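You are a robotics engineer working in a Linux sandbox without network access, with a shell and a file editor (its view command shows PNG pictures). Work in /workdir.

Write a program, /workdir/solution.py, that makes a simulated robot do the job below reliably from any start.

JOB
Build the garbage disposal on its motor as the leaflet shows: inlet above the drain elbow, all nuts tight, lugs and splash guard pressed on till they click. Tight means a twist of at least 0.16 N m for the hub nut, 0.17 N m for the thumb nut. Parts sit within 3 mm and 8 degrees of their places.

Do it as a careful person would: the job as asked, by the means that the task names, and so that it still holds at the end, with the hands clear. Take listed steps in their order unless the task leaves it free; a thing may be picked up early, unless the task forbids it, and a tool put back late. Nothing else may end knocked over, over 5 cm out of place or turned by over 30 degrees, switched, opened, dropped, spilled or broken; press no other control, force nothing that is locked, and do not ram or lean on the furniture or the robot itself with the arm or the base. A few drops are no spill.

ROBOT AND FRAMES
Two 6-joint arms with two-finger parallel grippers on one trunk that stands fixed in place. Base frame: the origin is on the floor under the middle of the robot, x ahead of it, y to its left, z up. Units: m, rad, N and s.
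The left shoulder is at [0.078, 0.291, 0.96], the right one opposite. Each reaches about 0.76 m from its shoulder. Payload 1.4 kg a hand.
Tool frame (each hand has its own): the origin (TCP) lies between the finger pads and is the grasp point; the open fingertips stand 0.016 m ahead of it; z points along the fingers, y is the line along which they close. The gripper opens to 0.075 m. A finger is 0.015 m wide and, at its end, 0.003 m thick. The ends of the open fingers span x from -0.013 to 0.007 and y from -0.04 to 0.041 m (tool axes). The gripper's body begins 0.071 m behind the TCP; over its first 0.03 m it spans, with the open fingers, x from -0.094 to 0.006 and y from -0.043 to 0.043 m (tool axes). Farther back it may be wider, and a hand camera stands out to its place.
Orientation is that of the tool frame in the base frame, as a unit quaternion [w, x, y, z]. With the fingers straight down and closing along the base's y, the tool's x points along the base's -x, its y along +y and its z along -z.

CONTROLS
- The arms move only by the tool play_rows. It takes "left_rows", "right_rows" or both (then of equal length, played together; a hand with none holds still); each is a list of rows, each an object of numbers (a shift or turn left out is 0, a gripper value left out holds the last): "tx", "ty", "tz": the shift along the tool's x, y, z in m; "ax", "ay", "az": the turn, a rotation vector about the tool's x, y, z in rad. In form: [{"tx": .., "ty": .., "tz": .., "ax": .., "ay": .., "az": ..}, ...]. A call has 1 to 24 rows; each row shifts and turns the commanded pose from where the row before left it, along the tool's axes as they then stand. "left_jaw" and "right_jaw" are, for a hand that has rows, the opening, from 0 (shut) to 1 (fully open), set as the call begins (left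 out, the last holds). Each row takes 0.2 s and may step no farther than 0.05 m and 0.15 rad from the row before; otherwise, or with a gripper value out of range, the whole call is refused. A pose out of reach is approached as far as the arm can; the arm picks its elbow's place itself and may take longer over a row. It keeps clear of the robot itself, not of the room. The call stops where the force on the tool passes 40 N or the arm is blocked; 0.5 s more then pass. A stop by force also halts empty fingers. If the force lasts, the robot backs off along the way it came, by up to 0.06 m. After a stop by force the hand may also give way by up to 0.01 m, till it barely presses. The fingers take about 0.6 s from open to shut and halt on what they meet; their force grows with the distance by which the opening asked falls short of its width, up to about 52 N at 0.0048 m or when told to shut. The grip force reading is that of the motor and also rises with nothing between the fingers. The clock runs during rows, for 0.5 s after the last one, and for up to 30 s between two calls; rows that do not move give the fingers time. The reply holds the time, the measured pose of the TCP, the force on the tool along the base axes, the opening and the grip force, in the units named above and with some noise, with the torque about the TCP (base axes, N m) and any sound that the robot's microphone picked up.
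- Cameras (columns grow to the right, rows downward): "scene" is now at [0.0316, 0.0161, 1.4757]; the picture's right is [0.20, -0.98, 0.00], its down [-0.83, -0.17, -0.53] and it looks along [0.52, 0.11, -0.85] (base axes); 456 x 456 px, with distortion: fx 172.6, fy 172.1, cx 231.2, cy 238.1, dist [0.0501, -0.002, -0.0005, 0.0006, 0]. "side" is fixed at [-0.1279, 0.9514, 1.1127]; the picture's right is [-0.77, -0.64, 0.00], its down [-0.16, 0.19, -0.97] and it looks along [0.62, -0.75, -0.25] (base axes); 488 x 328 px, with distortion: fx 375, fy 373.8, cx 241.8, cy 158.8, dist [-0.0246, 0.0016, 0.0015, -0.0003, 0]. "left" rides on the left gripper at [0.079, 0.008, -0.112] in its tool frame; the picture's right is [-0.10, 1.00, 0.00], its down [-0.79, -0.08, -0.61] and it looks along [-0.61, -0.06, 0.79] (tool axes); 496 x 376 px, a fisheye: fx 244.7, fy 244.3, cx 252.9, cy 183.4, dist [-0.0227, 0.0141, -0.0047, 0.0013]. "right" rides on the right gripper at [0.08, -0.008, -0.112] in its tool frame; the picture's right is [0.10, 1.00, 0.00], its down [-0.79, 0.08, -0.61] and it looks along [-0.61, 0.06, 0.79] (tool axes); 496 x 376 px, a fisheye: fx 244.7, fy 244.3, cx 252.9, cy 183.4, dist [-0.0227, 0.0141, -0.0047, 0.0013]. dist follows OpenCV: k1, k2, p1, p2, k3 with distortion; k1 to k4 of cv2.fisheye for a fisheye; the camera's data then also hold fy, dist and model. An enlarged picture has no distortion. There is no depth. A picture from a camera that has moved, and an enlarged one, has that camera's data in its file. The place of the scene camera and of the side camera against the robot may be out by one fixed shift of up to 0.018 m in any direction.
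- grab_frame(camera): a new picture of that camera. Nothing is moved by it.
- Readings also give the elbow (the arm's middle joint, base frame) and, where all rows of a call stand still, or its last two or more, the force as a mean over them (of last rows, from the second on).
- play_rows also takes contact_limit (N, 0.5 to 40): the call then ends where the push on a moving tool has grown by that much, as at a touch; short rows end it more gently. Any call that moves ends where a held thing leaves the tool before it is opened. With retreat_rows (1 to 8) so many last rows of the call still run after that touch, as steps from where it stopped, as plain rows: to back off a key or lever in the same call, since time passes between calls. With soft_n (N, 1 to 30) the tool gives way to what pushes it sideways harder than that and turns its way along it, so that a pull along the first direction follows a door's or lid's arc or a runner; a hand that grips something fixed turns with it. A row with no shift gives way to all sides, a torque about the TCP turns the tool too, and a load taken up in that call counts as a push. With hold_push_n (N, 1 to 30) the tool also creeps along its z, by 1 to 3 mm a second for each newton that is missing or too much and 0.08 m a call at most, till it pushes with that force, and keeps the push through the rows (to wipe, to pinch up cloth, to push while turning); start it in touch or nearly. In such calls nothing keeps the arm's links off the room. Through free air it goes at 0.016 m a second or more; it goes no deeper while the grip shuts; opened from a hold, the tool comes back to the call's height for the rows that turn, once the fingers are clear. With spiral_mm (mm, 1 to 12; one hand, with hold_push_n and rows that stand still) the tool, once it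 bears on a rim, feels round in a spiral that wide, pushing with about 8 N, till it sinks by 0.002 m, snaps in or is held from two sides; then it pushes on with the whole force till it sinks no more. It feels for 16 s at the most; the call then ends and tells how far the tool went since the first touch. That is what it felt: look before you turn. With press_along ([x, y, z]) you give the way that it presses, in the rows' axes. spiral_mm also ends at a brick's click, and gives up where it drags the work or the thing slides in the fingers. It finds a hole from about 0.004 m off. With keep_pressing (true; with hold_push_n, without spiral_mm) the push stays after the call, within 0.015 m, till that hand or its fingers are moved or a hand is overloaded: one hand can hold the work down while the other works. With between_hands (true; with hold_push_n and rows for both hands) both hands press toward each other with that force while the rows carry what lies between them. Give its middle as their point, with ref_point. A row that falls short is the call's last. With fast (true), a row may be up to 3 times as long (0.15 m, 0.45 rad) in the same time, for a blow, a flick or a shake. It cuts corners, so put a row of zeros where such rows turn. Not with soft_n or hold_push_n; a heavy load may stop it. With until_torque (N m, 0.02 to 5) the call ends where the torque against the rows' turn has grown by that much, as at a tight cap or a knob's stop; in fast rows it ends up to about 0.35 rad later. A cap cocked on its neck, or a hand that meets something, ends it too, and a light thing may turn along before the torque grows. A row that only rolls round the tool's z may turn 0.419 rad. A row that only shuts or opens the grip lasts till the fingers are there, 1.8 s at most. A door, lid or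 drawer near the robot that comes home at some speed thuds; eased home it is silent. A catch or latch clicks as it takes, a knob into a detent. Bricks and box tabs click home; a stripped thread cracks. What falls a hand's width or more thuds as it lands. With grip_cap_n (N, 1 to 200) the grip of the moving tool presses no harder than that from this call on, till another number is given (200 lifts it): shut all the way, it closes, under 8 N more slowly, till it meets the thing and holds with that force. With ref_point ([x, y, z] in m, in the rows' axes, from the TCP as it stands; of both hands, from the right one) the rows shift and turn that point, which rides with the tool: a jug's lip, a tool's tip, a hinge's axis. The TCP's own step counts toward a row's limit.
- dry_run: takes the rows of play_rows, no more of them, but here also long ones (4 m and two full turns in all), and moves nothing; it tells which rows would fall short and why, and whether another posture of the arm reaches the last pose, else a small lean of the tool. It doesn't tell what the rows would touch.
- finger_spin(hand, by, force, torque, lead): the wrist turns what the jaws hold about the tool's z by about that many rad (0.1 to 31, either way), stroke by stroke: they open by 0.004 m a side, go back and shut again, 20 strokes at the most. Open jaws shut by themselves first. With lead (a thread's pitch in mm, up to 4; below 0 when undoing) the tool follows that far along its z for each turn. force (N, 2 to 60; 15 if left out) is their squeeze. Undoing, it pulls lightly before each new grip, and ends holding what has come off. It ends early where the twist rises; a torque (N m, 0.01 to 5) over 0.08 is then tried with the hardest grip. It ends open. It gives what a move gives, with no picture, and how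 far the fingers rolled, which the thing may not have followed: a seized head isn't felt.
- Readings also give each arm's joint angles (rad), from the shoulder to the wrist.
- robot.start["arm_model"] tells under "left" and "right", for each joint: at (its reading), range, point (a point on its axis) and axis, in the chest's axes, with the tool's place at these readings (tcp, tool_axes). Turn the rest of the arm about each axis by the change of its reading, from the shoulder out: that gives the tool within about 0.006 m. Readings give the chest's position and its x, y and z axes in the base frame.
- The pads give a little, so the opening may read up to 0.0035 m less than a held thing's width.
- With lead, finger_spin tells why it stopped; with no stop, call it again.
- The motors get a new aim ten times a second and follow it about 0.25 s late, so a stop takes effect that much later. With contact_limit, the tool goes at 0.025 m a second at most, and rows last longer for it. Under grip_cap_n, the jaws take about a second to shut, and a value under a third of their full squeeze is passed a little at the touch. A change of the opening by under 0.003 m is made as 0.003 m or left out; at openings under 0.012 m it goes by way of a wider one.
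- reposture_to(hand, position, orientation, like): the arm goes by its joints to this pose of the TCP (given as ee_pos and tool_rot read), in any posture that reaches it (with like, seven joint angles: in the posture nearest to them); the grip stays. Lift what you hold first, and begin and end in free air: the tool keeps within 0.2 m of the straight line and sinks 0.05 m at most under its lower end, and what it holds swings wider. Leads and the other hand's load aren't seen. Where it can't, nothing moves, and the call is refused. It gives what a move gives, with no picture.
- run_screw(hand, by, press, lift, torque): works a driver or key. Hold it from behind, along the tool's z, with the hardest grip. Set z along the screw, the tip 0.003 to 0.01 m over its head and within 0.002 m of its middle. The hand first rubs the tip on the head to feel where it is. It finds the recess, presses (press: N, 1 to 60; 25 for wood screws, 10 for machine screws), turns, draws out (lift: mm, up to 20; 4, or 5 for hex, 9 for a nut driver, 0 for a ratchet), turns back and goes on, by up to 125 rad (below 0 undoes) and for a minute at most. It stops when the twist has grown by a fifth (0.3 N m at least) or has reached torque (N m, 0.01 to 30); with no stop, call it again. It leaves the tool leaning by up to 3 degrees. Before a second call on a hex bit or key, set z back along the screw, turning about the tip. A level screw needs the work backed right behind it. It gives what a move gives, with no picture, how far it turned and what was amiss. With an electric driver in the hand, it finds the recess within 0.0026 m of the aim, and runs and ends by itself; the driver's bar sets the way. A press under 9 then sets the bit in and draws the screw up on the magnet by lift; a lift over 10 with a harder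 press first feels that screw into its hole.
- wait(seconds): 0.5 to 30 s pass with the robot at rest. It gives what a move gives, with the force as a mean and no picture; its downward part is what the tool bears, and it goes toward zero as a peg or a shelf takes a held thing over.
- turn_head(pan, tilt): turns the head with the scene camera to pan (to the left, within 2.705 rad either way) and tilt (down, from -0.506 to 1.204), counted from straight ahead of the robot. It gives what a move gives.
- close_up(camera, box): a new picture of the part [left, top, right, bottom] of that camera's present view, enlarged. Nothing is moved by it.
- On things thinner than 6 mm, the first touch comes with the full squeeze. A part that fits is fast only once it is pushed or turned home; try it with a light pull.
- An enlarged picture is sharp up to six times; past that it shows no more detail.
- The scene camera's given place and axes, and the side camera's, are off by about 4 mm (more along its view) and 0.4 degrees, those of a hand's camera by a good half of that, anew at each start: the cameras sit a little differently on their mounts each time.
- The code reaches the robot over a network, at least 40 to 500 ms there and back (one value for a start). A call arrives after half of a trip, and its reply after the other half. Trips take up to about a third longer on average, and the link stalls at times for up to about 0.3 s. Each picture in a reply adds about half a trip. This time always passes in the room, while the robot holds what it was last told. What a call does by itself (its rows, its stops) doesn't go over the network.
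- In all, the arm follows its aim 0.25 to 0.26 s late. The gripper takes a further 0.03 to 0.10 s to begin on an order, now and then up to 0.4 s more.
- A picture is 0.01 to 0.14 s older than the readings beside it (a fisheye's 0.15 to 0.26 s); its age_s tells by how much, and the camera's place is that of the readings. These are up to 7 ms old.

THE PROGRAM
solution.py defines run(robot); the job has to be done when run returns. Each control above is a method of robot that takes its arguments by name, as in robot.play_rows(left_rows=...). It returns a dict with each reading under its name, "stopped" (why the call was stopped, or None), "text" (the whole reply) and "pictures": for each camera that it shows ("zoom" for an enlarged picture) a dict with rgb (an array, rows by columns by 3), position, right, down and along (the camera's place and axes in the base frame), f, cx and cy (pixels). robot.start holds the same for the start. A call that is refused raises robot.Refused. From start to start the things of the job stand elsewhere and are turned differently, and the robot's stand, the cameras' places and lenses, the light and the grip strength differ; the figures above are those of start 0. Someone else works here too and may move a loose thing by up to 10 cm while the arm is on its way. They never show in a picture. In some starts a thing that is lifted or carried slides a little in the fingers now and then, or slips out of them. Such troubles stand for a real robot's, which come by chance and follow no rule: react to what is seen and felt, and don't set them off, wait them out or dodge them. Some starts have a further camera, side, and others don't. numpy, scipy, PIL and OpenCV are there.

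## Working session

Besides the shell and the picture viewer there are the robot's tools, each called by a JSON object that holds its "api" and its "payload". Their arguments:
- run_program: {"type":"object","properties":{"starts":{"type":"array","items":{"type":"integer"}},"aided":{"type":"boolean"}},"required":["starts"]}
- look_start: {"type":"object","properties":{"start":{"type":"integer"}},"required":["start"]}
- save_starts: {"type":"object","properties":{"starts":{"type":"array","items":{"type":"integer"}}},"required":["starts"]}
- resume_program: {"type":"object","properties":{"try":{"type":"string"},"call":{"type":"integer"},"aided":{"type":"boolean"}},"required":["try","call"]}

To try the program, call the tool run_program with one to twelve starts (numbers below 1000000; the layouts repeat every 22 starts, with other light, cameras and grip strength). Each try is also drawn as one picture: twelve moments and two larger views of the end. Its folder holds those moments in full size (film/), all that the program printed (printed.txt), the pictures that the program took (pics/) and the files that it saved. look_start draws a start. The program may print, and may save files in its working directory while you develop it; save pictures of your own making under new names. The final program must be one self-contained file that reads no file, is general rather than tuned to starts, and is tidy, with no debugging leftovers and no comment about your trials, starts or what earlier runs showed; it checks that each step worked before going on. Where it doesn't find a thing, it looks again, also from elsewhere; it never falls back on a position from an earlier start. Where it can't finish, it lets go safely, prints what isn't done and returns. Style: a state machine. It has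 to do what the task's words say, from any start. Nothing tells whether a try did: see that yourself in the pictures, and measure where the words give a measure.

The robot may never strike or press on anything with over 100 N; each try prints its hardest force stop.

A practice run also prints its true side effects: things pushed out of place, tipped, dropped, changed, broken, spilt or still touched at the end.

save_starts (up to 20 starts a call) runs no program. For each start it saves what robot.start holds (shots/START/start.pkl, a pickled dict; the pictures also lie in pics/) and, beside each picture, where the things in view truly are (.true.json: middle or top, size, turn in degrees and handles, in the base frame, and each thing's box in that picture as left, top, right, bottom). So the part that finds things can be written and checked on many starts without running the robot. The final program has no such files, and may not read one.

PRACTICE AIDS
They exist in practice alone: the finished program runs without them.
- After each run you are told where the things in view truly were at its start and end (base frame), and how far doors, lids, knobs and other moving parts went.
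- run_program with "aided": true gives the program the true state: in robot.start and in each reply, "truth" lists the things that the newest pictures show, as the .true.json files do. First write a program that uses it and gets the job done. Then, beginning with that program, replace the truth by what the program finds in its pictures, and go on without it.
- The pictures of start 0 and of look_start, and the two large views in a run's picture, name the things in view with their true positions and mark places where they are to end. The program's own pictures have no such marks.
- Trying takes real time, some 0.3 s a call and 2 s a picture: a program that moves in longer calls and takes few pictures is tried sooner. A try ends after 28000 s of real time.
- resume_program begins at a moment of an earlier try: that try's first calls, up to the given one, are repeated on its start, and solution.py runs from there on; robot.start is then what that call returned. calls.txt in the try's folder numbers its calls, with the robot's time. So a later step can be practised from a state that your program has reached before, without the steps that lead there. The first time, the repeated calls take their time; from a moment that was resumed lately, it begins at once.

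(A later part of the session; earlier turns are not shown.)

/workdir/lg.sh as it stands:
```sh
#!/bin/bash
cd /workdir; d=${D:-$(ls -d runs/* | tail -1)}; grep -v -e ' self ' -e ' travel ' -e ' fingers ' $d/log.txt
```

```bash
cd /workdir; ls runs/020_start14; for r in 016 017 018 019 020 021 022 023; do echo "### $r"; D=runs/${r}_start14 ./lg.sh | grep -v -e ' assembly ' -e ' left \[' -e ' miss ' -e ' truth ' | cut -c1-170 | tail -32; done
```

```text
calls.txt
ck
film
film.png
log.txt
ov
pics
printed.txt
solution.py
spy.txt
### 016
14 23 plan seal left 10 3.36 (array([-0.05,  0.54, -0.07, -0.6 , -0.  , -0.13]), np.float64(0.0990662270773755))
17 26 sight seal 0.682 747 [-0.7 0.7 0.3 | 0.2 0.1 0.0]
22 32 at grasp [-0.6 -0.7 0.7 | -0.0 0.3 0.0]
23 34 gap 0.0248 5.7 [-1.2 -0.8 -0.9 | -0.0 0.4 -0.3]
26 41 hold seal 0.454 607 [-4.8 -0.1 4.2 | -0.6 -2.1 0.8] sd [-0.1 0.1 -0.1 | -0.2 0.1 -0.7]
46 58 == CHECKPOINT lined seal real 115 cpu 3
47 60   sink 31.9 26.8 (451.4 286.9 899.6 y-118 l0.4) [4.0, 0.7, 3.2]
47 60 left 31.9
51 62 RESULT seal 0.305 [-1.9 -0.5 -3.4 | -3.9 -7.0 0.4] [([0.42, 0.287, 0.871], [0.866, 0.876], -65.0, 180)]
51 62 == CHECKPOINT done seal real 126 cpu 3
51 62 plan turntable left 10 0.676 (array([-0.05,  0.53, -0.1 , -0.55, -0.  , -0.13]), np.float64(0.09431733494605782))
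54 66 sight turntable 0.839 579 [0.1 0.1 1.8 | -0.1 -0.3 0.5]
59 72 at grasp [0.1 -0.5 0.7 | -0.0 -0.0 -0.3]
60 74 gap 0.0254 52.9 [-0.1 0.3 -0.9 | -0.2 -0.2 -0.0]
63 79 hold turntable 0.83 535 [-0.1 0.0 -0.8 | 0.1 0.1 -0.1] sd [-0.1 0.0 -0.1 | -0.1 0.1 -0.1]
72 86 == CHECKPOINT lined turntable real 179 cpu 5
73 88   sink 21.8 20.2 (452.3 286.1 899.5 y-73 l0.5) [-0.6, 0.5, 0.2]
74 89   sink 15.5 12.2 (452.7 285.4 893.3 y-73 l0.8) [1.3, -0.4, -0.6]
75 91   sink 8.81 4.16 (451.8 286.1 886.5 y-73 l0.7) [-0.1, -0.4, -1.0]
76 92   sink 1.34 -3 (452.0 286.2 879.1 y-73 l0.8) [0.0, -0.3, -0.3]
76 92 left 1.34
80 95 RESULT turntable 0.783 [-1.0 0.2 -1.2 | -0.0 4.6 0.1] [([0.452, 0.287, 0.882], [0.87, 0.895], -73.0, 4)]
80 95 == CHECKPOINT done turntable real 202 cpu 6
### 017
38 47 grip (373.2 238.0 883.4 y32 l160.0) 0.16
44 54 at [-0.5 -0.7 0.0 | 0.1 0.1 0.1]
45 56 gap 0.0221
47 57 lift 0 [0.0 0.2 0.2 | 0.0 -0.0 -0.0] [-0.1, -0.2, -2.5] [0.03, -0.09, 0.02] [([0.452, 0.276, 0.823], [0.74, 0.905], -88.0, 0)]
49 58 lift 1 [-0.3 0.7 0.2 | 0.1 0.1 0.1] [-2.0, 0.2, -6.3] [0.12, -0.13, 0.0] [([0.452, 0.276, 0.823], [0.74, 0.905], -88.0, 0)]
51 60 lift 2 [-0.5 0.4 0.4 | 0.1 0.4 0.2] [-3.9, 1.3, -9.9] [-0.17, -0.09, -0.1] [([0.452, 0.276, 0.823], [0.74, 0.905], -88.0, 0)]
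53 61 lift 3 [-1.0 0.4 0.7 | 0.1 0.5 0.2] [-3.4, 1.5, -14.4] [-0.1, -0.07, -0.12] [([0.452, 0.276, 0.823], [0.74, 0.905], -88.0, 0)]
55 62 lift 4 [-0.5 1.0 2.6 | 0.1 0.6 0.2] [-2.8, 2.5, -17.3] [-0.03, 0.09, -0.24] [([0.453, 0.276, 0.823], [0.739, 0.908], -88.0, 1)]
57 64 pull 0 [-7.5 7.7 1.0 | 0.3 0.1 -1.8] [8.7, -1.4, -15.7] [0.11, 0.0, -0.48] [([0.448, 0.277, 0.823], [0.74, 0.905], -91.0, 0)]
59 66 pull 1 [-19.5 15.2 1.4 | 0.0 -0.6 -4.6] [12.1, -2.1, -18.1] [0.21, 0.29, -0.91] [([0.439, 0.278, 0.823], [0.74, 0.906], -95.0, 0)]
61 68 pull 2 [-40.9 26.1 2.9 | 0.1 -0.2 -4.7] [10.2, -2.6, -19.1] [0.33, 0.25, -0.81] [([0.421, 0.28, 0.823], [0.739, 0.908], -102.0, 1)]
63 70 pull 3 [-59.9 34.5 4.8 | -0.6 0.1 -4.7] [10.6, -3.7, -18.2] [0.23, 0.36, -0.82] [([0.404, 0.284, 0.824], [0.739, 0.909], -105.0, 1)]
65 72 pull 4 [-77.0 43.5 7.6 | -1.1 -0.1 -4.8] [8.4, -3.0, -16.3] [0.27, 0.18, -0.77] [([0.387, 0.29, 0.825], [0.737, 0.914], -106.0, 2)]
67 74 turn 0 [-65.3 26.7 8.2 | -1.5 -1.0 6.5] [6.2, -0.9, -15.2] [0.2, 0.29, -0.94] [([0.395, 0.289, 0.826], [0.737, 0.915], -95.0, 3)]
69 75 turn 1 [-47.4 12.1 9.5 | -2.0 -1.7 19.0] [4.4, -1.4, -14.3] [0.06, 0.24, -0.94] [([0.406, 0.291, 0.827], [0.736, 0.918], -83.0, 4)]
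71 77 turn 2 [-27.2 0.4 9.9 | -2.0 -2.4 31.3] [4.8, -0.3, -12.2] [0.13, 0.24, -0.95] [([0.416, 0.294, 0.828], [0.736, 0.92], -71.0, 4)]
73 79 turn 3 [-5.6 -5.7 10.2 | -2.0 -3.4 43.7] [5.0, 0.4, -9.5] [-0.01, 0.42, -0.91] [([0.424, 0.301, 0.828], [0.735, 0.921], -59.0, 5)]
74 81 down [2.6 -13.5 3.8 | -4.5 -5.3 43.1] [8.4, -4.5, 2.6] [0.08, 0.4, -0.75] [([0.429, 0.296, 0.823], [0.74, 0.905], -58.0, 0)]
75 82 open [-1.2 -9.7 0.9 | -4.3 -5.0 46.9] [4.6, -4.5, 0.5] [0.07, -0.05, -0.2] [([0.429, 0.296, 0.823], [0.74, 0.905], -58.0, 0)]
77 84 end [0.7, -1.9, -2.1] [-0.07, -0.02, 0.12] [([0.429, 0.296, 0.823], [0.74, 0.905], -59.0, 0)]
### 018
24 85 0 4 [0.6 1.1 0.2 | 0.0 -0.1 0.1]
25 86 0 5 [-0.5 -0.6 -1.0 | -0.1 0.2 -0.1]
26 87 0 6 [0.7 -1.5 2.4 | 0.1 -0.3 -0.0]
27 89 0 7 [-0.7 0.7 1.4 | -0.1 -0.2 -0.0]
28 90 0 8 [0.3 0.2 0.8 | 0.2 -0.2 0.0]
29 91 1 0 [0.5 0.9 -1.1 | -0.2 0.2 0.1]
30 92 1 1 [-1.2 0.0 -3.4 | 0.0 0.5 0.0]
31 93 1 2 [1.1 0.5 2.3 | -0.0 -0.5 -0.0]
32 95 1 3 [-0.4 -0.6 -1.4 | -0.1 0.3 0.0]
33 96 1 4 [0.0 0.6 3.1 | -0.0 -0.6 -0.0]
34 97 1 5 [0.1 -0.2 -0.4 | -0.0 0.2 0.1]
35 98 1 6 [0.5 -0.9 -2.3 | 0.1 0.2 -0.1]
36 100 1 7 [-0.0 0.2 1.1 | -0.1 -0.1 -0.0]
37 101 1 8 [0.1 0.5 -1.8 | 0.1 0.2 0.0]
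38 102 2 0 [-0.2 -0.8 0.1 | 0.0 0.0 -0.1]
39 104 2 1 [-0.5 0.3 0.5 | 0.0 0.0 0.0]
40 106 2 2 [-0.1 -0.1 -0.0 | 0.0 0.0 0.0]
41 108 2 3 [0.2 -0.0 -0.8 | -0.0 0.1 0.0]
42 110 2 4 [0.1 -1.1 1.6 | -0.0 -0.4 -0.1]
43 112 2 5 [0.2 0.1 -1.4 | 0.0 0.4 -0.0]
44 113 2 6 [-0.2 -0.3 1.7 | 0.1 -0.3 0.1]
45 115 2 7 [0.5 0.6 -1.5 | -0.1 0.1 -0.0]
46 117 2 8 [-0.8 -0.5 -1.3 | 0.1 0.3 -0.1]
47 119 3 0 [0.1 -0.4 1.6 | 0.0 -0.4 0.2]
48 121 3 1 [0.5 -0.0 0.5 | 0.0 0.0 0.0]
49 123 3 2 [0.1 -0.2 -0.6 | 0.0 0.0 0.0]
50 125 3 3 [-0.4 -0.4 -1.0 | -0.1 0.1 -0.0]
51 127 3 4 [-0.5 -0.3 0.1 | 0.1 0.0 -0.1]
52 129 3 5 [0.3 0.4 0.8 | -0.1 -0.1 0.1]
53 131 3 6 [0.0 0.9 -0.1 | 0.0 0.0 0.0]
54 133 3 7 [-0.2 0.1 0.6 | 0.0 0.0 0.0]
55 135 3 8 [0.3 -0.2 -1.6 | -0.0 0.1 0.0]
### 019
68 76 15 ['motor', 'seal', 'turntable', 'grind ring', 'gasket', 'hopper', 'mounting ring', 'stopper', 'lug', 'lug', 'hub nut', 'thumb nut', 'thumb nut', 'thumb nut', 'spl
68 76 plan seal left 10 3.36 [-18.2 305.2 273.1 | -40.5 1.7 2.8]
71 80 sight seal 0.668 749 [-0.8 0.8 0.3 | 0.3 0.2 -0.5]
72 84 over grasp [0.1 0.8 1.3 | 0.2 -0.1 -0.7]
73 86 at grasp [0.5 -0.1 0.5 | 0.1 -0.0 -0.1]
74 88 gap 0.0234 9.2 [0.1 -0.0 0.0 | 0.1 -0.1 -0.3]
78 98 hold seal 0.5 609 [0.1 0.1 -0.1 | 0.8 -0.1 -0.2]
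85 106 == CHECKPOINT lined seal real 58 cpu 2
86 109   sink to 18 [1.1 0.1 21.3 | -0.1 -0.6 0.1] [5.4, 0.3, 1.3]
87 112   sink to -4 [1.2 0.7 -0.3 | -0.2 -0.6 0.0] [-0.3, 0.1, 3.6]
91 115 RESULT seal 0.72 [0.6 0.3 0.9 | -1.5 0.1 -0.3] [([0.388, 0.298, 0.871], [0.866, 0.876], 147.0, 0)]
91 115 == CHECKPOINT done seal real 77 cpu 3
91 115 plan turntable left 10 1.17 [-6.4 289.2 236.8 | -37.4 4.1 16.9]
94 120 sight turntable 0.872 578 [0.1 0.0 1.8 | -0.2 -0.3 0.3]
95 124 over grasp [0.8 -1.2 4.1 | -0.7 -0.3 -0.3]
96 125 at grasp [0.3 0.5 -0.2 | 0.2 -0.1 0.2]
97 127 gap 0.0251 53.1 [-0.1 -0.0 -0.0 | -0.0 0.0 -0.0]
100 132 hold turntable 0.824 532 [-0.4 0.1 -0.3 | 0.2 -0.0 -0.0]
113 148 == CHECKPOINT lined turntable real 153 cpu 6
114 151   sink to 8 [0.6 -0.0 12.6 | 0.0 -0.1 0.1] [0.2, 0.2, -0.8]
115 153   sink to -4 [0.2 0.0 -0.3 | 0.1 -0.3 0.1] [-0.4, -0.1, 2.1]
119 156 RESULT turntable 0.795 [-0.1 0.3 0.5 | 0.1 0.4 -0.2] [([0.388, 0.298, 0.884], [0.876, 0.892], -46.0, 0)]
119 156 == CHECKPOINT done turntable real 173 cpu 6
119 156 CRASH   File "solution.py", line 1357, in run
    arm,tr,g=bring(b,b.named('lug')[0],Seat('lug','turntable',(33,0,4),10,180),tt)
             ~~~~~^^^^^^^^^^^^^^^^^^^^^^^^^^^^^^^^^^^^^^^^^^^^^^^^^^^^^^^^^^^^^^^^
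  File "solution.py", line 1327, in bring
    arm=tr.arm;note('plan',thing.name,arm.name,tr.grip.tilt/DEG,tr.cost,arm.model.angles(tr.goal@tr.grip.T)[0])
        ^^^^^^
AttributeError: 'NoneType' object has no attribute 'arm'

### 020
119 156   goal ['4.4', '3.5', '4.2', '5.0', '5.6', '5.8', '6.5', 'inf', 'inf', 'inf', 'inf', 'inf', 'inf', 'inf']
119 156   goal ['inf', 'inf', 'inf', 'inf', 'inf', 'inf', 'inf', '4.4', '3.5', '4.2', '5.0', '5.6', '5.8', '6.5']
119 156 right ['inf', 'inf', 'inf', 'inf', 'inf', 'inf', 'inf', 'inf', 'inf', 'inf', 'inf', 'inf', 'inf', 'inf']
119 156   goal ['inf', 'inf', 'inf', 'inf', 'inf', 'inf', 'inf', 'inf', 'inf', 'inf', 'inf', 'inf', 'inf', 'inf']
119 156   goal ['inf', 'inf', 'inf', 'inf', 'inf', 'inf', 'inf', 'inf', 'inf', 'inf', 'inf', 'inf', 'inf', 'inf']
119 156   goal ['4.4', '3.5', '4.2', '5.0', '5.6', '5.8', '6.5', 'inf', 'inf', 'inf', 'inf', 'inf', 'inf', 'inf']
119 156   goal ['inf', 'inf', 'inf', 'inf', 'inf', 'inf', 'inf', '4.4', '3.5', '4.2', '5.0', '5.6', '5.8', '6.5']
119 156 right ['inf', 'inf', 'inf', 'inf', 'inf', 'inf', 'inf', 'inf', 'inf', 'inf', 'inf', 'inf', 'inf', 'inf']
119 156   goal ['inf', 'inf', 'inf', 'inf', 'inf', 'inf', 'inf', 'inf', 'inf', 'inf', 'inf', 'inf', 'inf', 'inf']
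119 156   goal ['inf', 'inf', 'inf', 'inf', 'inf', 'inf', 'inf', 'inf', 'inf', 'inf', 'inf', 'inf', 'inf', 'inf']
119 156 plan lug left -12 9.78 [-206.7 701.0 -307.3 | -9.7 8.5 -30.8]
123 165 sight lug 0.812 588 [0.3 -0.4 0.1 | 0.1 0.5 -0.2]
124 168 over grasp [-0.4 -0.7 0.8 | 0.2 -0.2 -0.1]
125 170 at grasp [1.6 -0.4 0.8 | -0.0 -0.3 0.1]
126 171 gap 0.0119 53.4 [-0.2 0.5 -0.1 | 0.2 0.2 0.0]
129 178 hold lug 0.848 510 [-1.0 0.0 0.4 | 1.4 1.0 -0.1]
140 190 == CHECKPOINT lined lug real 173 cpu 3
141 193   sink to -3 [0.2 -0.0 0.5 | -0.1 -0.4 -0.0] [0.0, -0.3, 1.8]
142 193 SAID {'stopped': None}
143 196 SAID {'stopped': None}
143 196 push 8 [1.7 0.1 -2.3 | -0.1 -1.0 -0.2] [6.7, -2.0, 8.6]
145 199 SAID {'stopped': None}
145 199 push 16 [2.2 0.5 -3.8 | 0.4 -2.1 -0.6] [4.9, -3.3, 14.3]
147 202 SOUND {'heard': 'snap'}
147 202 SAID {'stopped': None, 'heard': 'snap'}
147 202 push 28 [1.0 1.6 -7.5 | 0.7 -2.7 -1.1] [5.0, -5.8, 24.1]
148 202 == CHECKPOINT pushed real 201 cpu 5
### 021
151 206 up [3.0 1.3 -5.9 | 0.8 -3.1 -1.0] [4.6, -3.7, 21.0]
152 207 up [2.9 1.2 -5.5 | 0.8 -3.1 -1.0] [7.2, -3.2, 16.4]
153 208 up [3.1 1.4 -5.4 | 0.7 -3.1 -1.0] [-3.4, -1.3, 11.8]
154 208 up [3.1 1.7 -4.5 | 0.5 -2.7 -0.8] [2.2, -2.5, 10.5]
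155 209 up [2.4 1.8 -4.1 | 0.3 -2.3 -0.6] [-6.5, 0.2, 5.1]
159 213 RESULT lug 0.858 [2.3 0.4 -3.9 | 1.0 -3.2 3.7] [([0.288, 0.332, 0.745], [0.74, 0.751], -147.0, 0), ([0.412, 0.276, 0.886], [0.88, 0.891], 136.0, 0)]
159 213 == CHECKPOINT done lug real 125 cpu 1
159 213 [([0.388, 0.298, 0.884], [0.876, 0.892], -43.0, 0)] []
159 213 plan hub nut left 0 2.96 [-16.9 449.8 -16.6 | -22.4 1.7 2.7]
162 217 sight hub nut 0.807 748 [-0.7 -0.3 0.8 | -0.8 -0.2 -29.9]
163 221 over grasp [2.2 -1.0 3.1 | -0.4 -0.2 0.1]
164 223 at grasp [-0.0 1.3 -1.2 | 0.4 0.1 0.0]
165 225 gap 0.0248 53.1 [-0.2 0.2 -0.1 | 0.1 -0.1 0.0]
168 231 hold hub nut 0.893 715 [0.4 -0.0 -0.6 | 0.4 0.0 -0.2]
177 242 == CHECKPOINT lined hub nut real 183 cpu 4
178 244   sink to -1 [0.4 0.6 7.2 | -0.1 -0.3 -0.0] [-2.5, 0.2, 2.6]
179 244 == CHECKPOINT set real 190 cpu 4
181 310 SPIN {'by': 3.14, 'lead': 1.25, 'torque': 0.25} [-4.6 -4.7 -11.0 | 0.5 2.2 -126.9] q6 -2.04 gap 0.0749 [([0.388, 0.298, 0.906], [0.899, 0.912], -70.0, 0)]
181 310     t: 310.5
 ... , tilt: [0.394, 1.08]
fingers rolled: 1.798
strokes: 5
181 310 SAID {'stopped': None, 'fingers rolled': 1.798, 'strokes': 5}
182 374 STOPPED the grip shut on nothing
183 374 SPIN {'by': 6.28, 'lead': 1.25, 'torque': 0.25} [12.1 -12.7 -3.8 | 0.4 0.3 -2.0] q6 -2.04 gap 0.0581 [([0.388, 0.298, 0.906], [0.899, 0.912], -68.0, 0)]
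183 374     t: 373.7
 ... , tilt: [0.394, 1.08]
fingers rolled: 0.017
strokes: 1
stopped: the grip shut on nothing
183 374 SAID {'stopped': 'the grip shut on nothing', 'fingers rolled': 0.017, 'strokes': 1}
183 374 == CHECKPOINT spun real 433 cpu 4
### 022
178 244   sink to 1 [0.8 0.4 7.2 | -0.1 -0.2 -0.0] [1.7, -0.7, 4.3]
180 247 first [0.8 -2.4 -0.2 | -0.6 -0.1 0.1] q6 -1.52 gap 25.1 [6.6, -1.2, 3.8] [-0.07, 0.01, 0.13] 13.7 ([0.899, 0.912], -67.0, 0)
183 258 back [-1.5 -0.5 -0.2 | -0.1 0.7 -0.3] q6 1.51 gap 36.3 [-4.8, -0.9, -1.9] [0.03, -0.1, -0.08] 0 ([0.899, 0.912], -67.0, 0)
186 270 turn [0.5 -1.0 -1.4 | -0.2 -0.2 0.4] q6 -1.51 gap 24.8 [-2.5, 1.3, 0.4] [-0.05, 0.07, 0.05] 13.7 ([0.898, 0.911], 103.0, 0)
189 282 back [-0.9 -0.8 -0.2 | -0.2 0.6 -0.1] q6 1.51 gap 36.0 [3.8, 1.5, 0.1] [0.02, 0.05, -0.06] 0 ([0.898, 0.911], 103.0, 0)
192 294 turn [0.9 0.0 -0.7 | -0.0 -0.0 0.4] q6 -1.52 gap 22.1 [-1.0, 0.3, -0.1] [-0.03, -0.15, 0.12] 13.7 ([0.898, 0.911], -98.0, 0)
194 298 back [-1.2 -1.9 0.7 | -0.1 0.4 -0.5] q6 1.51 gap 36.0 [5.5, -0.8, 0.6] [-0.04, 0.02, -0.05] 0 ([0.898, 0.911], -98.0, 0)
196 303 turn [0.9 0.9 0.0 | 0.4 -0.3 0.1] q6 -1.52 gap 22.1 [-5.6, 2.3, -0.4] [-0.13, 0.06, -0.12] 14.8 ([0.897, 0.91], 82.0, 0)
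198 307 back [-0.6 -1.6 0.4 | -0.2 0.5 0.0] q6 1.52 gap 36.3 [-4.8, -1.5, -1.1] [0.06, -0.06, -0.1] 0.1 ([0.897, 0.91], 82.0, 0)
200 312 turn [1.4 0.2 -0.2 | 0.1 -0.2 0.4] q6 -1.52 gap 22.1 [5.3, -0.2, 2.7] [-0.05, 0.01, 0.13] 14.6 ([0.896, 0.909], -98.0, 0)
202 316 back [-0.3 -1.9 0.9 | 0.0 0.2 -0.2] q6 1.52 gap 36.3 [9.5, 0.5, 1.6] [0.02, 0.11, -0.1] 0.1 ([0.896, 0.909], -98.0, 0)
204 321 turn [1.2 1.2 -0.4 | -0.0 -0.4 0.3] q6 -1.52 gap 22.4 [8.4, -2.2, 2.6] [0.08, 0.14, 0.11] 9.6 ([0.896, 0.909], 82.0, 0)
206 325 back [-1.0 -2.1 1.0 | -0.1 0.2 -0.1] q6 1.52 gap 36.3 [8.4, -0.2, 1.6] [0.01, 0.1, -0.08] 0 ([0.896, 0.909], 82.0, 0)
208 330 turn [1.2 0.0 0.7 | -0.0 -0.2 0.4] q6 -1.52 gap 22.1 [8.5, -1.5, 2.8] [-0.03, 0.16, 0.14] 13 ([0.895, 0.908], -98.0, 0)
210 334 back [-0.7 -2.2 1.1 | -0.1 0.4 -0.3] q6 1.51 gap 36.0 [6.4, 0.3, 1.2] [-0.05, 0.02, -0.13] 0 ([0.895, 0.908], -98.0, 0)
212 339 turn [1.2 1.0 0.2 | 0.2 -0.1 0.4] q6 -1.52 gap 21.8 [-4.8, 2.3, 0.7] [0.05, -0.21, 0.09] 13.6 ([0.895, 0.908], 83.0, 0)
212 339 == CHECKPOINT spun real 311 cpu 1
### 023
214 343 back [0.1 -2.1 1.1 | -0.0 0.7 -0.3] q6 1.52 gap 36.0 [0.2, -0.7, -1.0] [-0.02, -0.04, -0.1] 0.1 ([0.895, 0.908], 83.0, 0) ([0.876, 0.892], -43.0, 0)
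216 349 turn [1.3 1.1 0.6 | 0.1 -0.2 0.4] q6 -1.52 gap 22.1 [4.9, -0.5, 1.7] [-0.03, 0.01, 0.11] 14.9 ([0.894, 0.907], -97.0, 0) ([0.876, 0.892], -43.0, 0)
216 349 == CHECKPOINT spun real 242 cpu 1
218 353 back [-0.9 -2.2 0.1 | -0.2 0.3 -0.2] q6 1.51 gap 36.0 [0.6, 0.4, -0.1] [-0.05, 0.01, -0.09] 0.1 ([0.894, 0.907], -97.0, 0) ([0.876, 0.892], -43.0, 0)
220 358 turn [1.4 0.6 -0.5 | 0.1 -0.0 0.4] q6 -1.52 gap 22.4 [5.8, 0.3, 3.1] [-0.14, 0.07, 0.05] 8.9 ([0.893, 0.906], 83.0, 0) ([0.876, 0.892], -43.0, 0)
220 358 == CHECKPOINT spun real 269 cpu 1
222 362 back [-0.7 -2.0 0.6 | -0.1 0.3 -0.3] q6 1.51 gap 36.3 [7.8, 0.4, 0.2] [0.04, 0.0, -0.15] 0 ([0.893, 0.906], 83.0, 0) ([0.876, 0.892], -43.0, 0)
224 368 turn [1.3 0.3 -0.6 | -0.2 -0.0 0.4] q6 -1.52 gap 22.1 [5.0, 0.3, 1.6] [0.01, -0.07, 0.08] 14.3 ([0.893, 0.906], -98.0, 0) ([0.876, 0.892], -43.0, 0)
224 368 == CHECKPOINT spun real 297 cpu 1
226 371 back [-0.0 -2.1 0.7 | -0.1 0.2 -0.6] q6 1.51 gap 36.3 [10.1, 1.9, 0.5] [-0.04, 0.09, -0.12] 0 ([0.893, 0.906], -98.0, 0) ([0.876, 0.892], -43.0, 0)
228 377 turn [1.3 0.5 0.2 | 0.2 0.0 0.7] q6 -1.51 gap 22.1 [5.4, -0.4, 2.3] [-0.13, -0.1, 0.09] 14.2 ([0.892, 0.905], 83.0, 0) ([0.876, 0.892], -43.0, 0)
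228 377 == CHECKPOINT spun real 319 cpu 1
230 381 back [-0.6 -2.8 1.0 | -0.2 0.4 -0.5] q6 1.51 gap 36.0 [7.9, 2.0, 0.4] [-0.1, 0.1, -0.11] 0 ([0.892, 0.905], 82.0, 0) ([0.876, 0.892], -43.0, 0)
231 386 STOPPED stopped in row 10 (left hand): the torque grew by the amount asked; the commanded pose is now the measured one
232 386 turn [-4.7 -1.2 1.2 | 0.7 0.9 105.7] q6 0.18 gap 23.1 [-0.6, 0.9, 2.4] [-0.03, 0.09, -0.03] 5.9 ([0.892, 0.905], 15.0, 0) ([0.876, 0.892], -44.0, 0)
232 386 == CHECKPOINT spun real 342 cpu 1
```

```bash
cd /workdir; for r in 020 022 024 027 028 029; do echo "### $r"; awk '/^def said\(arm\)/{f=1;next} /^_run = run/{f=0} f' runs/${r}_start14/solution.py | cut -c1-220; done
```

```text
### 020
def run(robot):
    b=boot(robot);m=b.motor
    tt=b.named('turntable')[0]
    for lug in b.named('lug'):
        P=Planner(b.arms,lug,b.things)
        for arm in b.arms:
          note(arm.name,['%.1f'%P.rate(arm,lug.T@g.T,.027,.0285,.003) for g in lug.kind.grips])
          for G in turns(tt.T@flat(.033,0,.004),np.pi): note('  goal',['%.1f'%P.rate(arm,G@g.T,.019,.025,.008) for g in lug.kind.grips])
    arm,tr,g=bring(b,b.named('lug')[1],Seat('lug','turntable',(33,0,4),10,180),tt)
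    if b.sink(arm,g,-.003)>.008: return
    look(b,arm,tr);said(arm)
    for n in (8,16,28):
        arm.play([np.zeros(6)]*8,hold_push_n=n,press_along=list(arm.T[:3,:3].T@-UP));said(arm);note('push',n,apart(arm.load,g),arm.reply[arm.name+'_force']);look(b,arm,tr)
    checkpoint(b,'pushed')
### 022
def run(robot):
    b=boot(robot);m=b.motor;arm,tr,g,seat=b.cur;nut=arm.held
    h=b.sink(arm,g,.001)
    axis=g[:3,3].copy();z=arm.T[2,3];yaw0=yaw_of(arm.T@FINGERS_DOWN4)
    def at(yaw,dz=0): return pose((axis[0],axis[1],z+dz),tool_axes(yaw))
    q6=arm.angles[5];lo=yaw0-q6-1.65;hi=yaw0-q6+1.65
    def rep(tag,T):
        b.robot.grab_frame(camera='scene');note(tag,apart(arm.T,T),'q6 %.2f gap %.1f'%(arm.angles[5],arm.gap*1e3),arm.reply['left_force'],arm.reply['left_ft_torque'],arm.reply['left_finger_force'],truth_of(nut.name)[0][1
    arm.move(*[at(y,-.004) for y in np.linspace(yaw0,lo,13)[1:]],grip_cap_n=12);rep('first',at(lo))
    for k in range(7):
        fast=k>=2;n=12 if fast else 23
        arm.move(*[at(y) for y in np.linspace(lo,hi,n)],gap=.036,before=1,fast=fast,step=.05);rep('back',at(hi))
        arm.move(*[at(y,-.004*(i>0)) for i,y in enumerate(np.linspace(hi,lo,n))],gap=0,before=3,grip_cap_n=12,fast=fast,step=.05);rep('turn',at(lo))
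    b.scr=(axis,z,lo,hi);checkpoint(b,'spun')
FINGERS_DOWN4=pose(R=FINGERS_DOWN)
### 024
def run(robot):
    b=boot(robot);m=b.motor;arm,tr,g,seat=b.cur;nut=arm.held;axis,z,lo,hi=b.scr
    z-=.003
    def at(yaw,dz=0): return pose((axis[0],axis[1],z+dz),tool_axes(yaw))
    def rep(tag,T):
        b.robot.grab_frame(camera='scene');note(tag,apart(arm.T,T),'q6 %.2f gap %.1f'%(arm.angles[5],arm.gap*1e3),arm.reply['left_force'],arm.reply['left_ft_torque'],arm.reply['left_finger_force'],truth_of(nut.name)[0][1
    y=yaw_of(arm.T@pose(R=FINGERS_DOWN))
    arm.jaws(0);rep('shut',at(y))
    for k in range(26):
        y-=(1 if k<6 else 3)*DEG
        arm.move(at(y),after=1);rep('tw %d'%k,at(y))
        if arm.reply.get('heard') or abs(arm.reply['left_ft_torque'][2])>1.6: break
### 027
def roll_range(arm,axis,grip,obs,drop):
    out=bearing(axis-arm.base)-bearing(-grip.T[:3,0])
    yaws=out+np.arange(-2.3,2.31,.1);best=run_=[]
    for y in yaws:
        T=flat(*axis,y)@grip.T
        ok=arm.spare(raised(T,drop))>.005 and arm.spare(T)>.005 and min(obs.room(T,g) for g in (grip.width-.003,grip.width+.012))>.003
        run_=run_+[y] if ok else []
        if len(run_)>len(best): best=run_
    return (best[0],best[-1]) if best else (0,0)
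def run(robot):
    b=boot(robot);m=b.motor
    nut=b.named('thumb nut')[2];obs=Obstacles(b.others(nut));arm=b.arms[0]
    for a in STUD_ANGLES:
        for tilt in (0,10,15,20,30):
            g=Grip((0,0),0,tilt*DEG,15,14,24.5);lo,hi=roll_range(arm,apply(m.T,.094*heading(a*DEG)+.155*UP),g,obs,.01);note(a,tilt,hi-lo)
    KINDS['thumb nut'].grips=[Grip((0,0),y*DEG,15*DEG,15,14,24.5) for y in range(0,360,15)]
    arm,tr,g=bring(b,nut,Seat('thumb nut','motor',(-94,0,155),10),m)
    h=b.sink(arm,g,.001);look(b,arm,tr)
    axis=g[:3,3];lo,hi=roll_range(arm,axis,tr.grip,obs,.01);mid=(lo+hi)/2;lo,hi=max(lo,mid-1.7),min(hi,mid+1.7)
    y=mid+wrap(yaw_of(arm.T@inv(tr.grip.T))-mid);note('range',lo,hi,y,h)
    def at(yaw,dz=0): return flat(axis[0],axis[1],axis[2]+h+dz,yaw)@tr.grip.T
    def rep(tag,T,pic=True):
        if pic: b.robot.grab_frame(camera='scene')
        note(tag,apart(arm.T,T),'q6 %.2f gap %.1f'%(arm.angles[5],arm.gap*1e3),arm.reply['left_force'],arm.reply['left_ft_torque'],arm.reply['left_finger_force'],min(truth_of(nut.name),key=lambda t:-t[0][2])[1:] if pic e
    def arc(a,c,dz=0): return [at(v,dz*(i>0)) for i,v in enumerate(np.linspace(a,c,2+int(abs(a-c)/.33)))][1:]
    arm.move(*arc(y,lo,-.003),grip_cap_n=20,fast=True,step=.05);rep('first',at(lo));checkpoint(b,'first')
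    for k in range(20):
        arm.move(*arc(lo,hi),gap=.036,before=1,fast=True,step=.05);rep('back',at(hi),False)
        ok=arm.move(*arc(hi,lo,-.001),gap=0,before=2,grip_cap_n=20,fast=True,step=.05,until_torque=.25);rep('turn',at(lo),k%2 or not ok)
        h=max(h-(hi-lo)/6.28*.001,0)
        if not ok: break
    b.scr=(axis,h);checkpoint(b,'spun')
    y=yaw_of(arm.T@inv(tr.grip.T));h=0
    arm.settle(at(y),gap=.036);arm.jaws(0)
    for k in range(8):
        y-=3*DEG;arm.move(at(y),after=1);rep('tw',at(y))
        if arm.reply['left_ft_torque'][2]>.55 or arm.reply['stopped']: break
    finish(b,arm,tr,g)
### 028
def run(robot):
    b=boot(robot);m=b.motor;hop=b.named('hopper')[0]
    hop.T=m.T@flat(0,0,.149)
    for t in b.named('thumb nut'):
        if t.fitted: t.T=m.T@flat(-.094,0,.155,yaw_of(inv(m.T)@t.T))
    arm,tr,g=bring(b,b.named('mounting ring')[0],Seat('mounting ring','motor',(0,0,211),22,120),m)
    if b.sink(arm,g,-.004)>.008: look(b,arm,tr);return
    look(b,arm,tr);finish(b,arm,tr,g)
    arm,tr,g=bring(b,b.named('splash guard')[0],Seat('splash guard','motor',(0,0,233),0),m,force=30)
    b.sink(arm,g,-.008);look(b,arm,tr)
    for d in (.018,.028,.038,.048):
        arm.move(raised(g,-d)@inv(arm.hold),step=.005,after=2);note('press',d,apart(arm.load,g),arm.reply['left_mean force'],arm.gap);look(b,arm,tr)
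        if arm.reply.get('heard') or arm.reply['stopped']: break
### 029
def run(robot):
    b=boot(robot);m=b.motor;arm,tr,g,seat=b.cur
    b.sink(arm,g,-.02)
    for d in (.048,.056,.064,.072,.080,.088):
        arm.move(raised(g,-d)@inv(arm.hold),step=.006,after=3);note('press',d,apart(arm.load,g),arm.reply.get('left_mean force'),arm.gap);look(b,arm,tr)
        if arm.reply.get('heard') or arm.reply['stopped']: break
    g=raised(g,-.014);tr.goal=raised(tr.goal,-.014)
    arm.move(raised(g,-.002)@inv(arm.hold));look(b,arm,tr)
    finish(b,arm,tr,g)
    arm,tr,g=bring(b,b.named('stopper')[0],Seat('stopper','motor',(0,0,222),17),m,tilt=20*DEG,drop=.004)
    b.sink(arm,g,-.006);look(b,arm,tr);finish(b,arm,tr,g)
```

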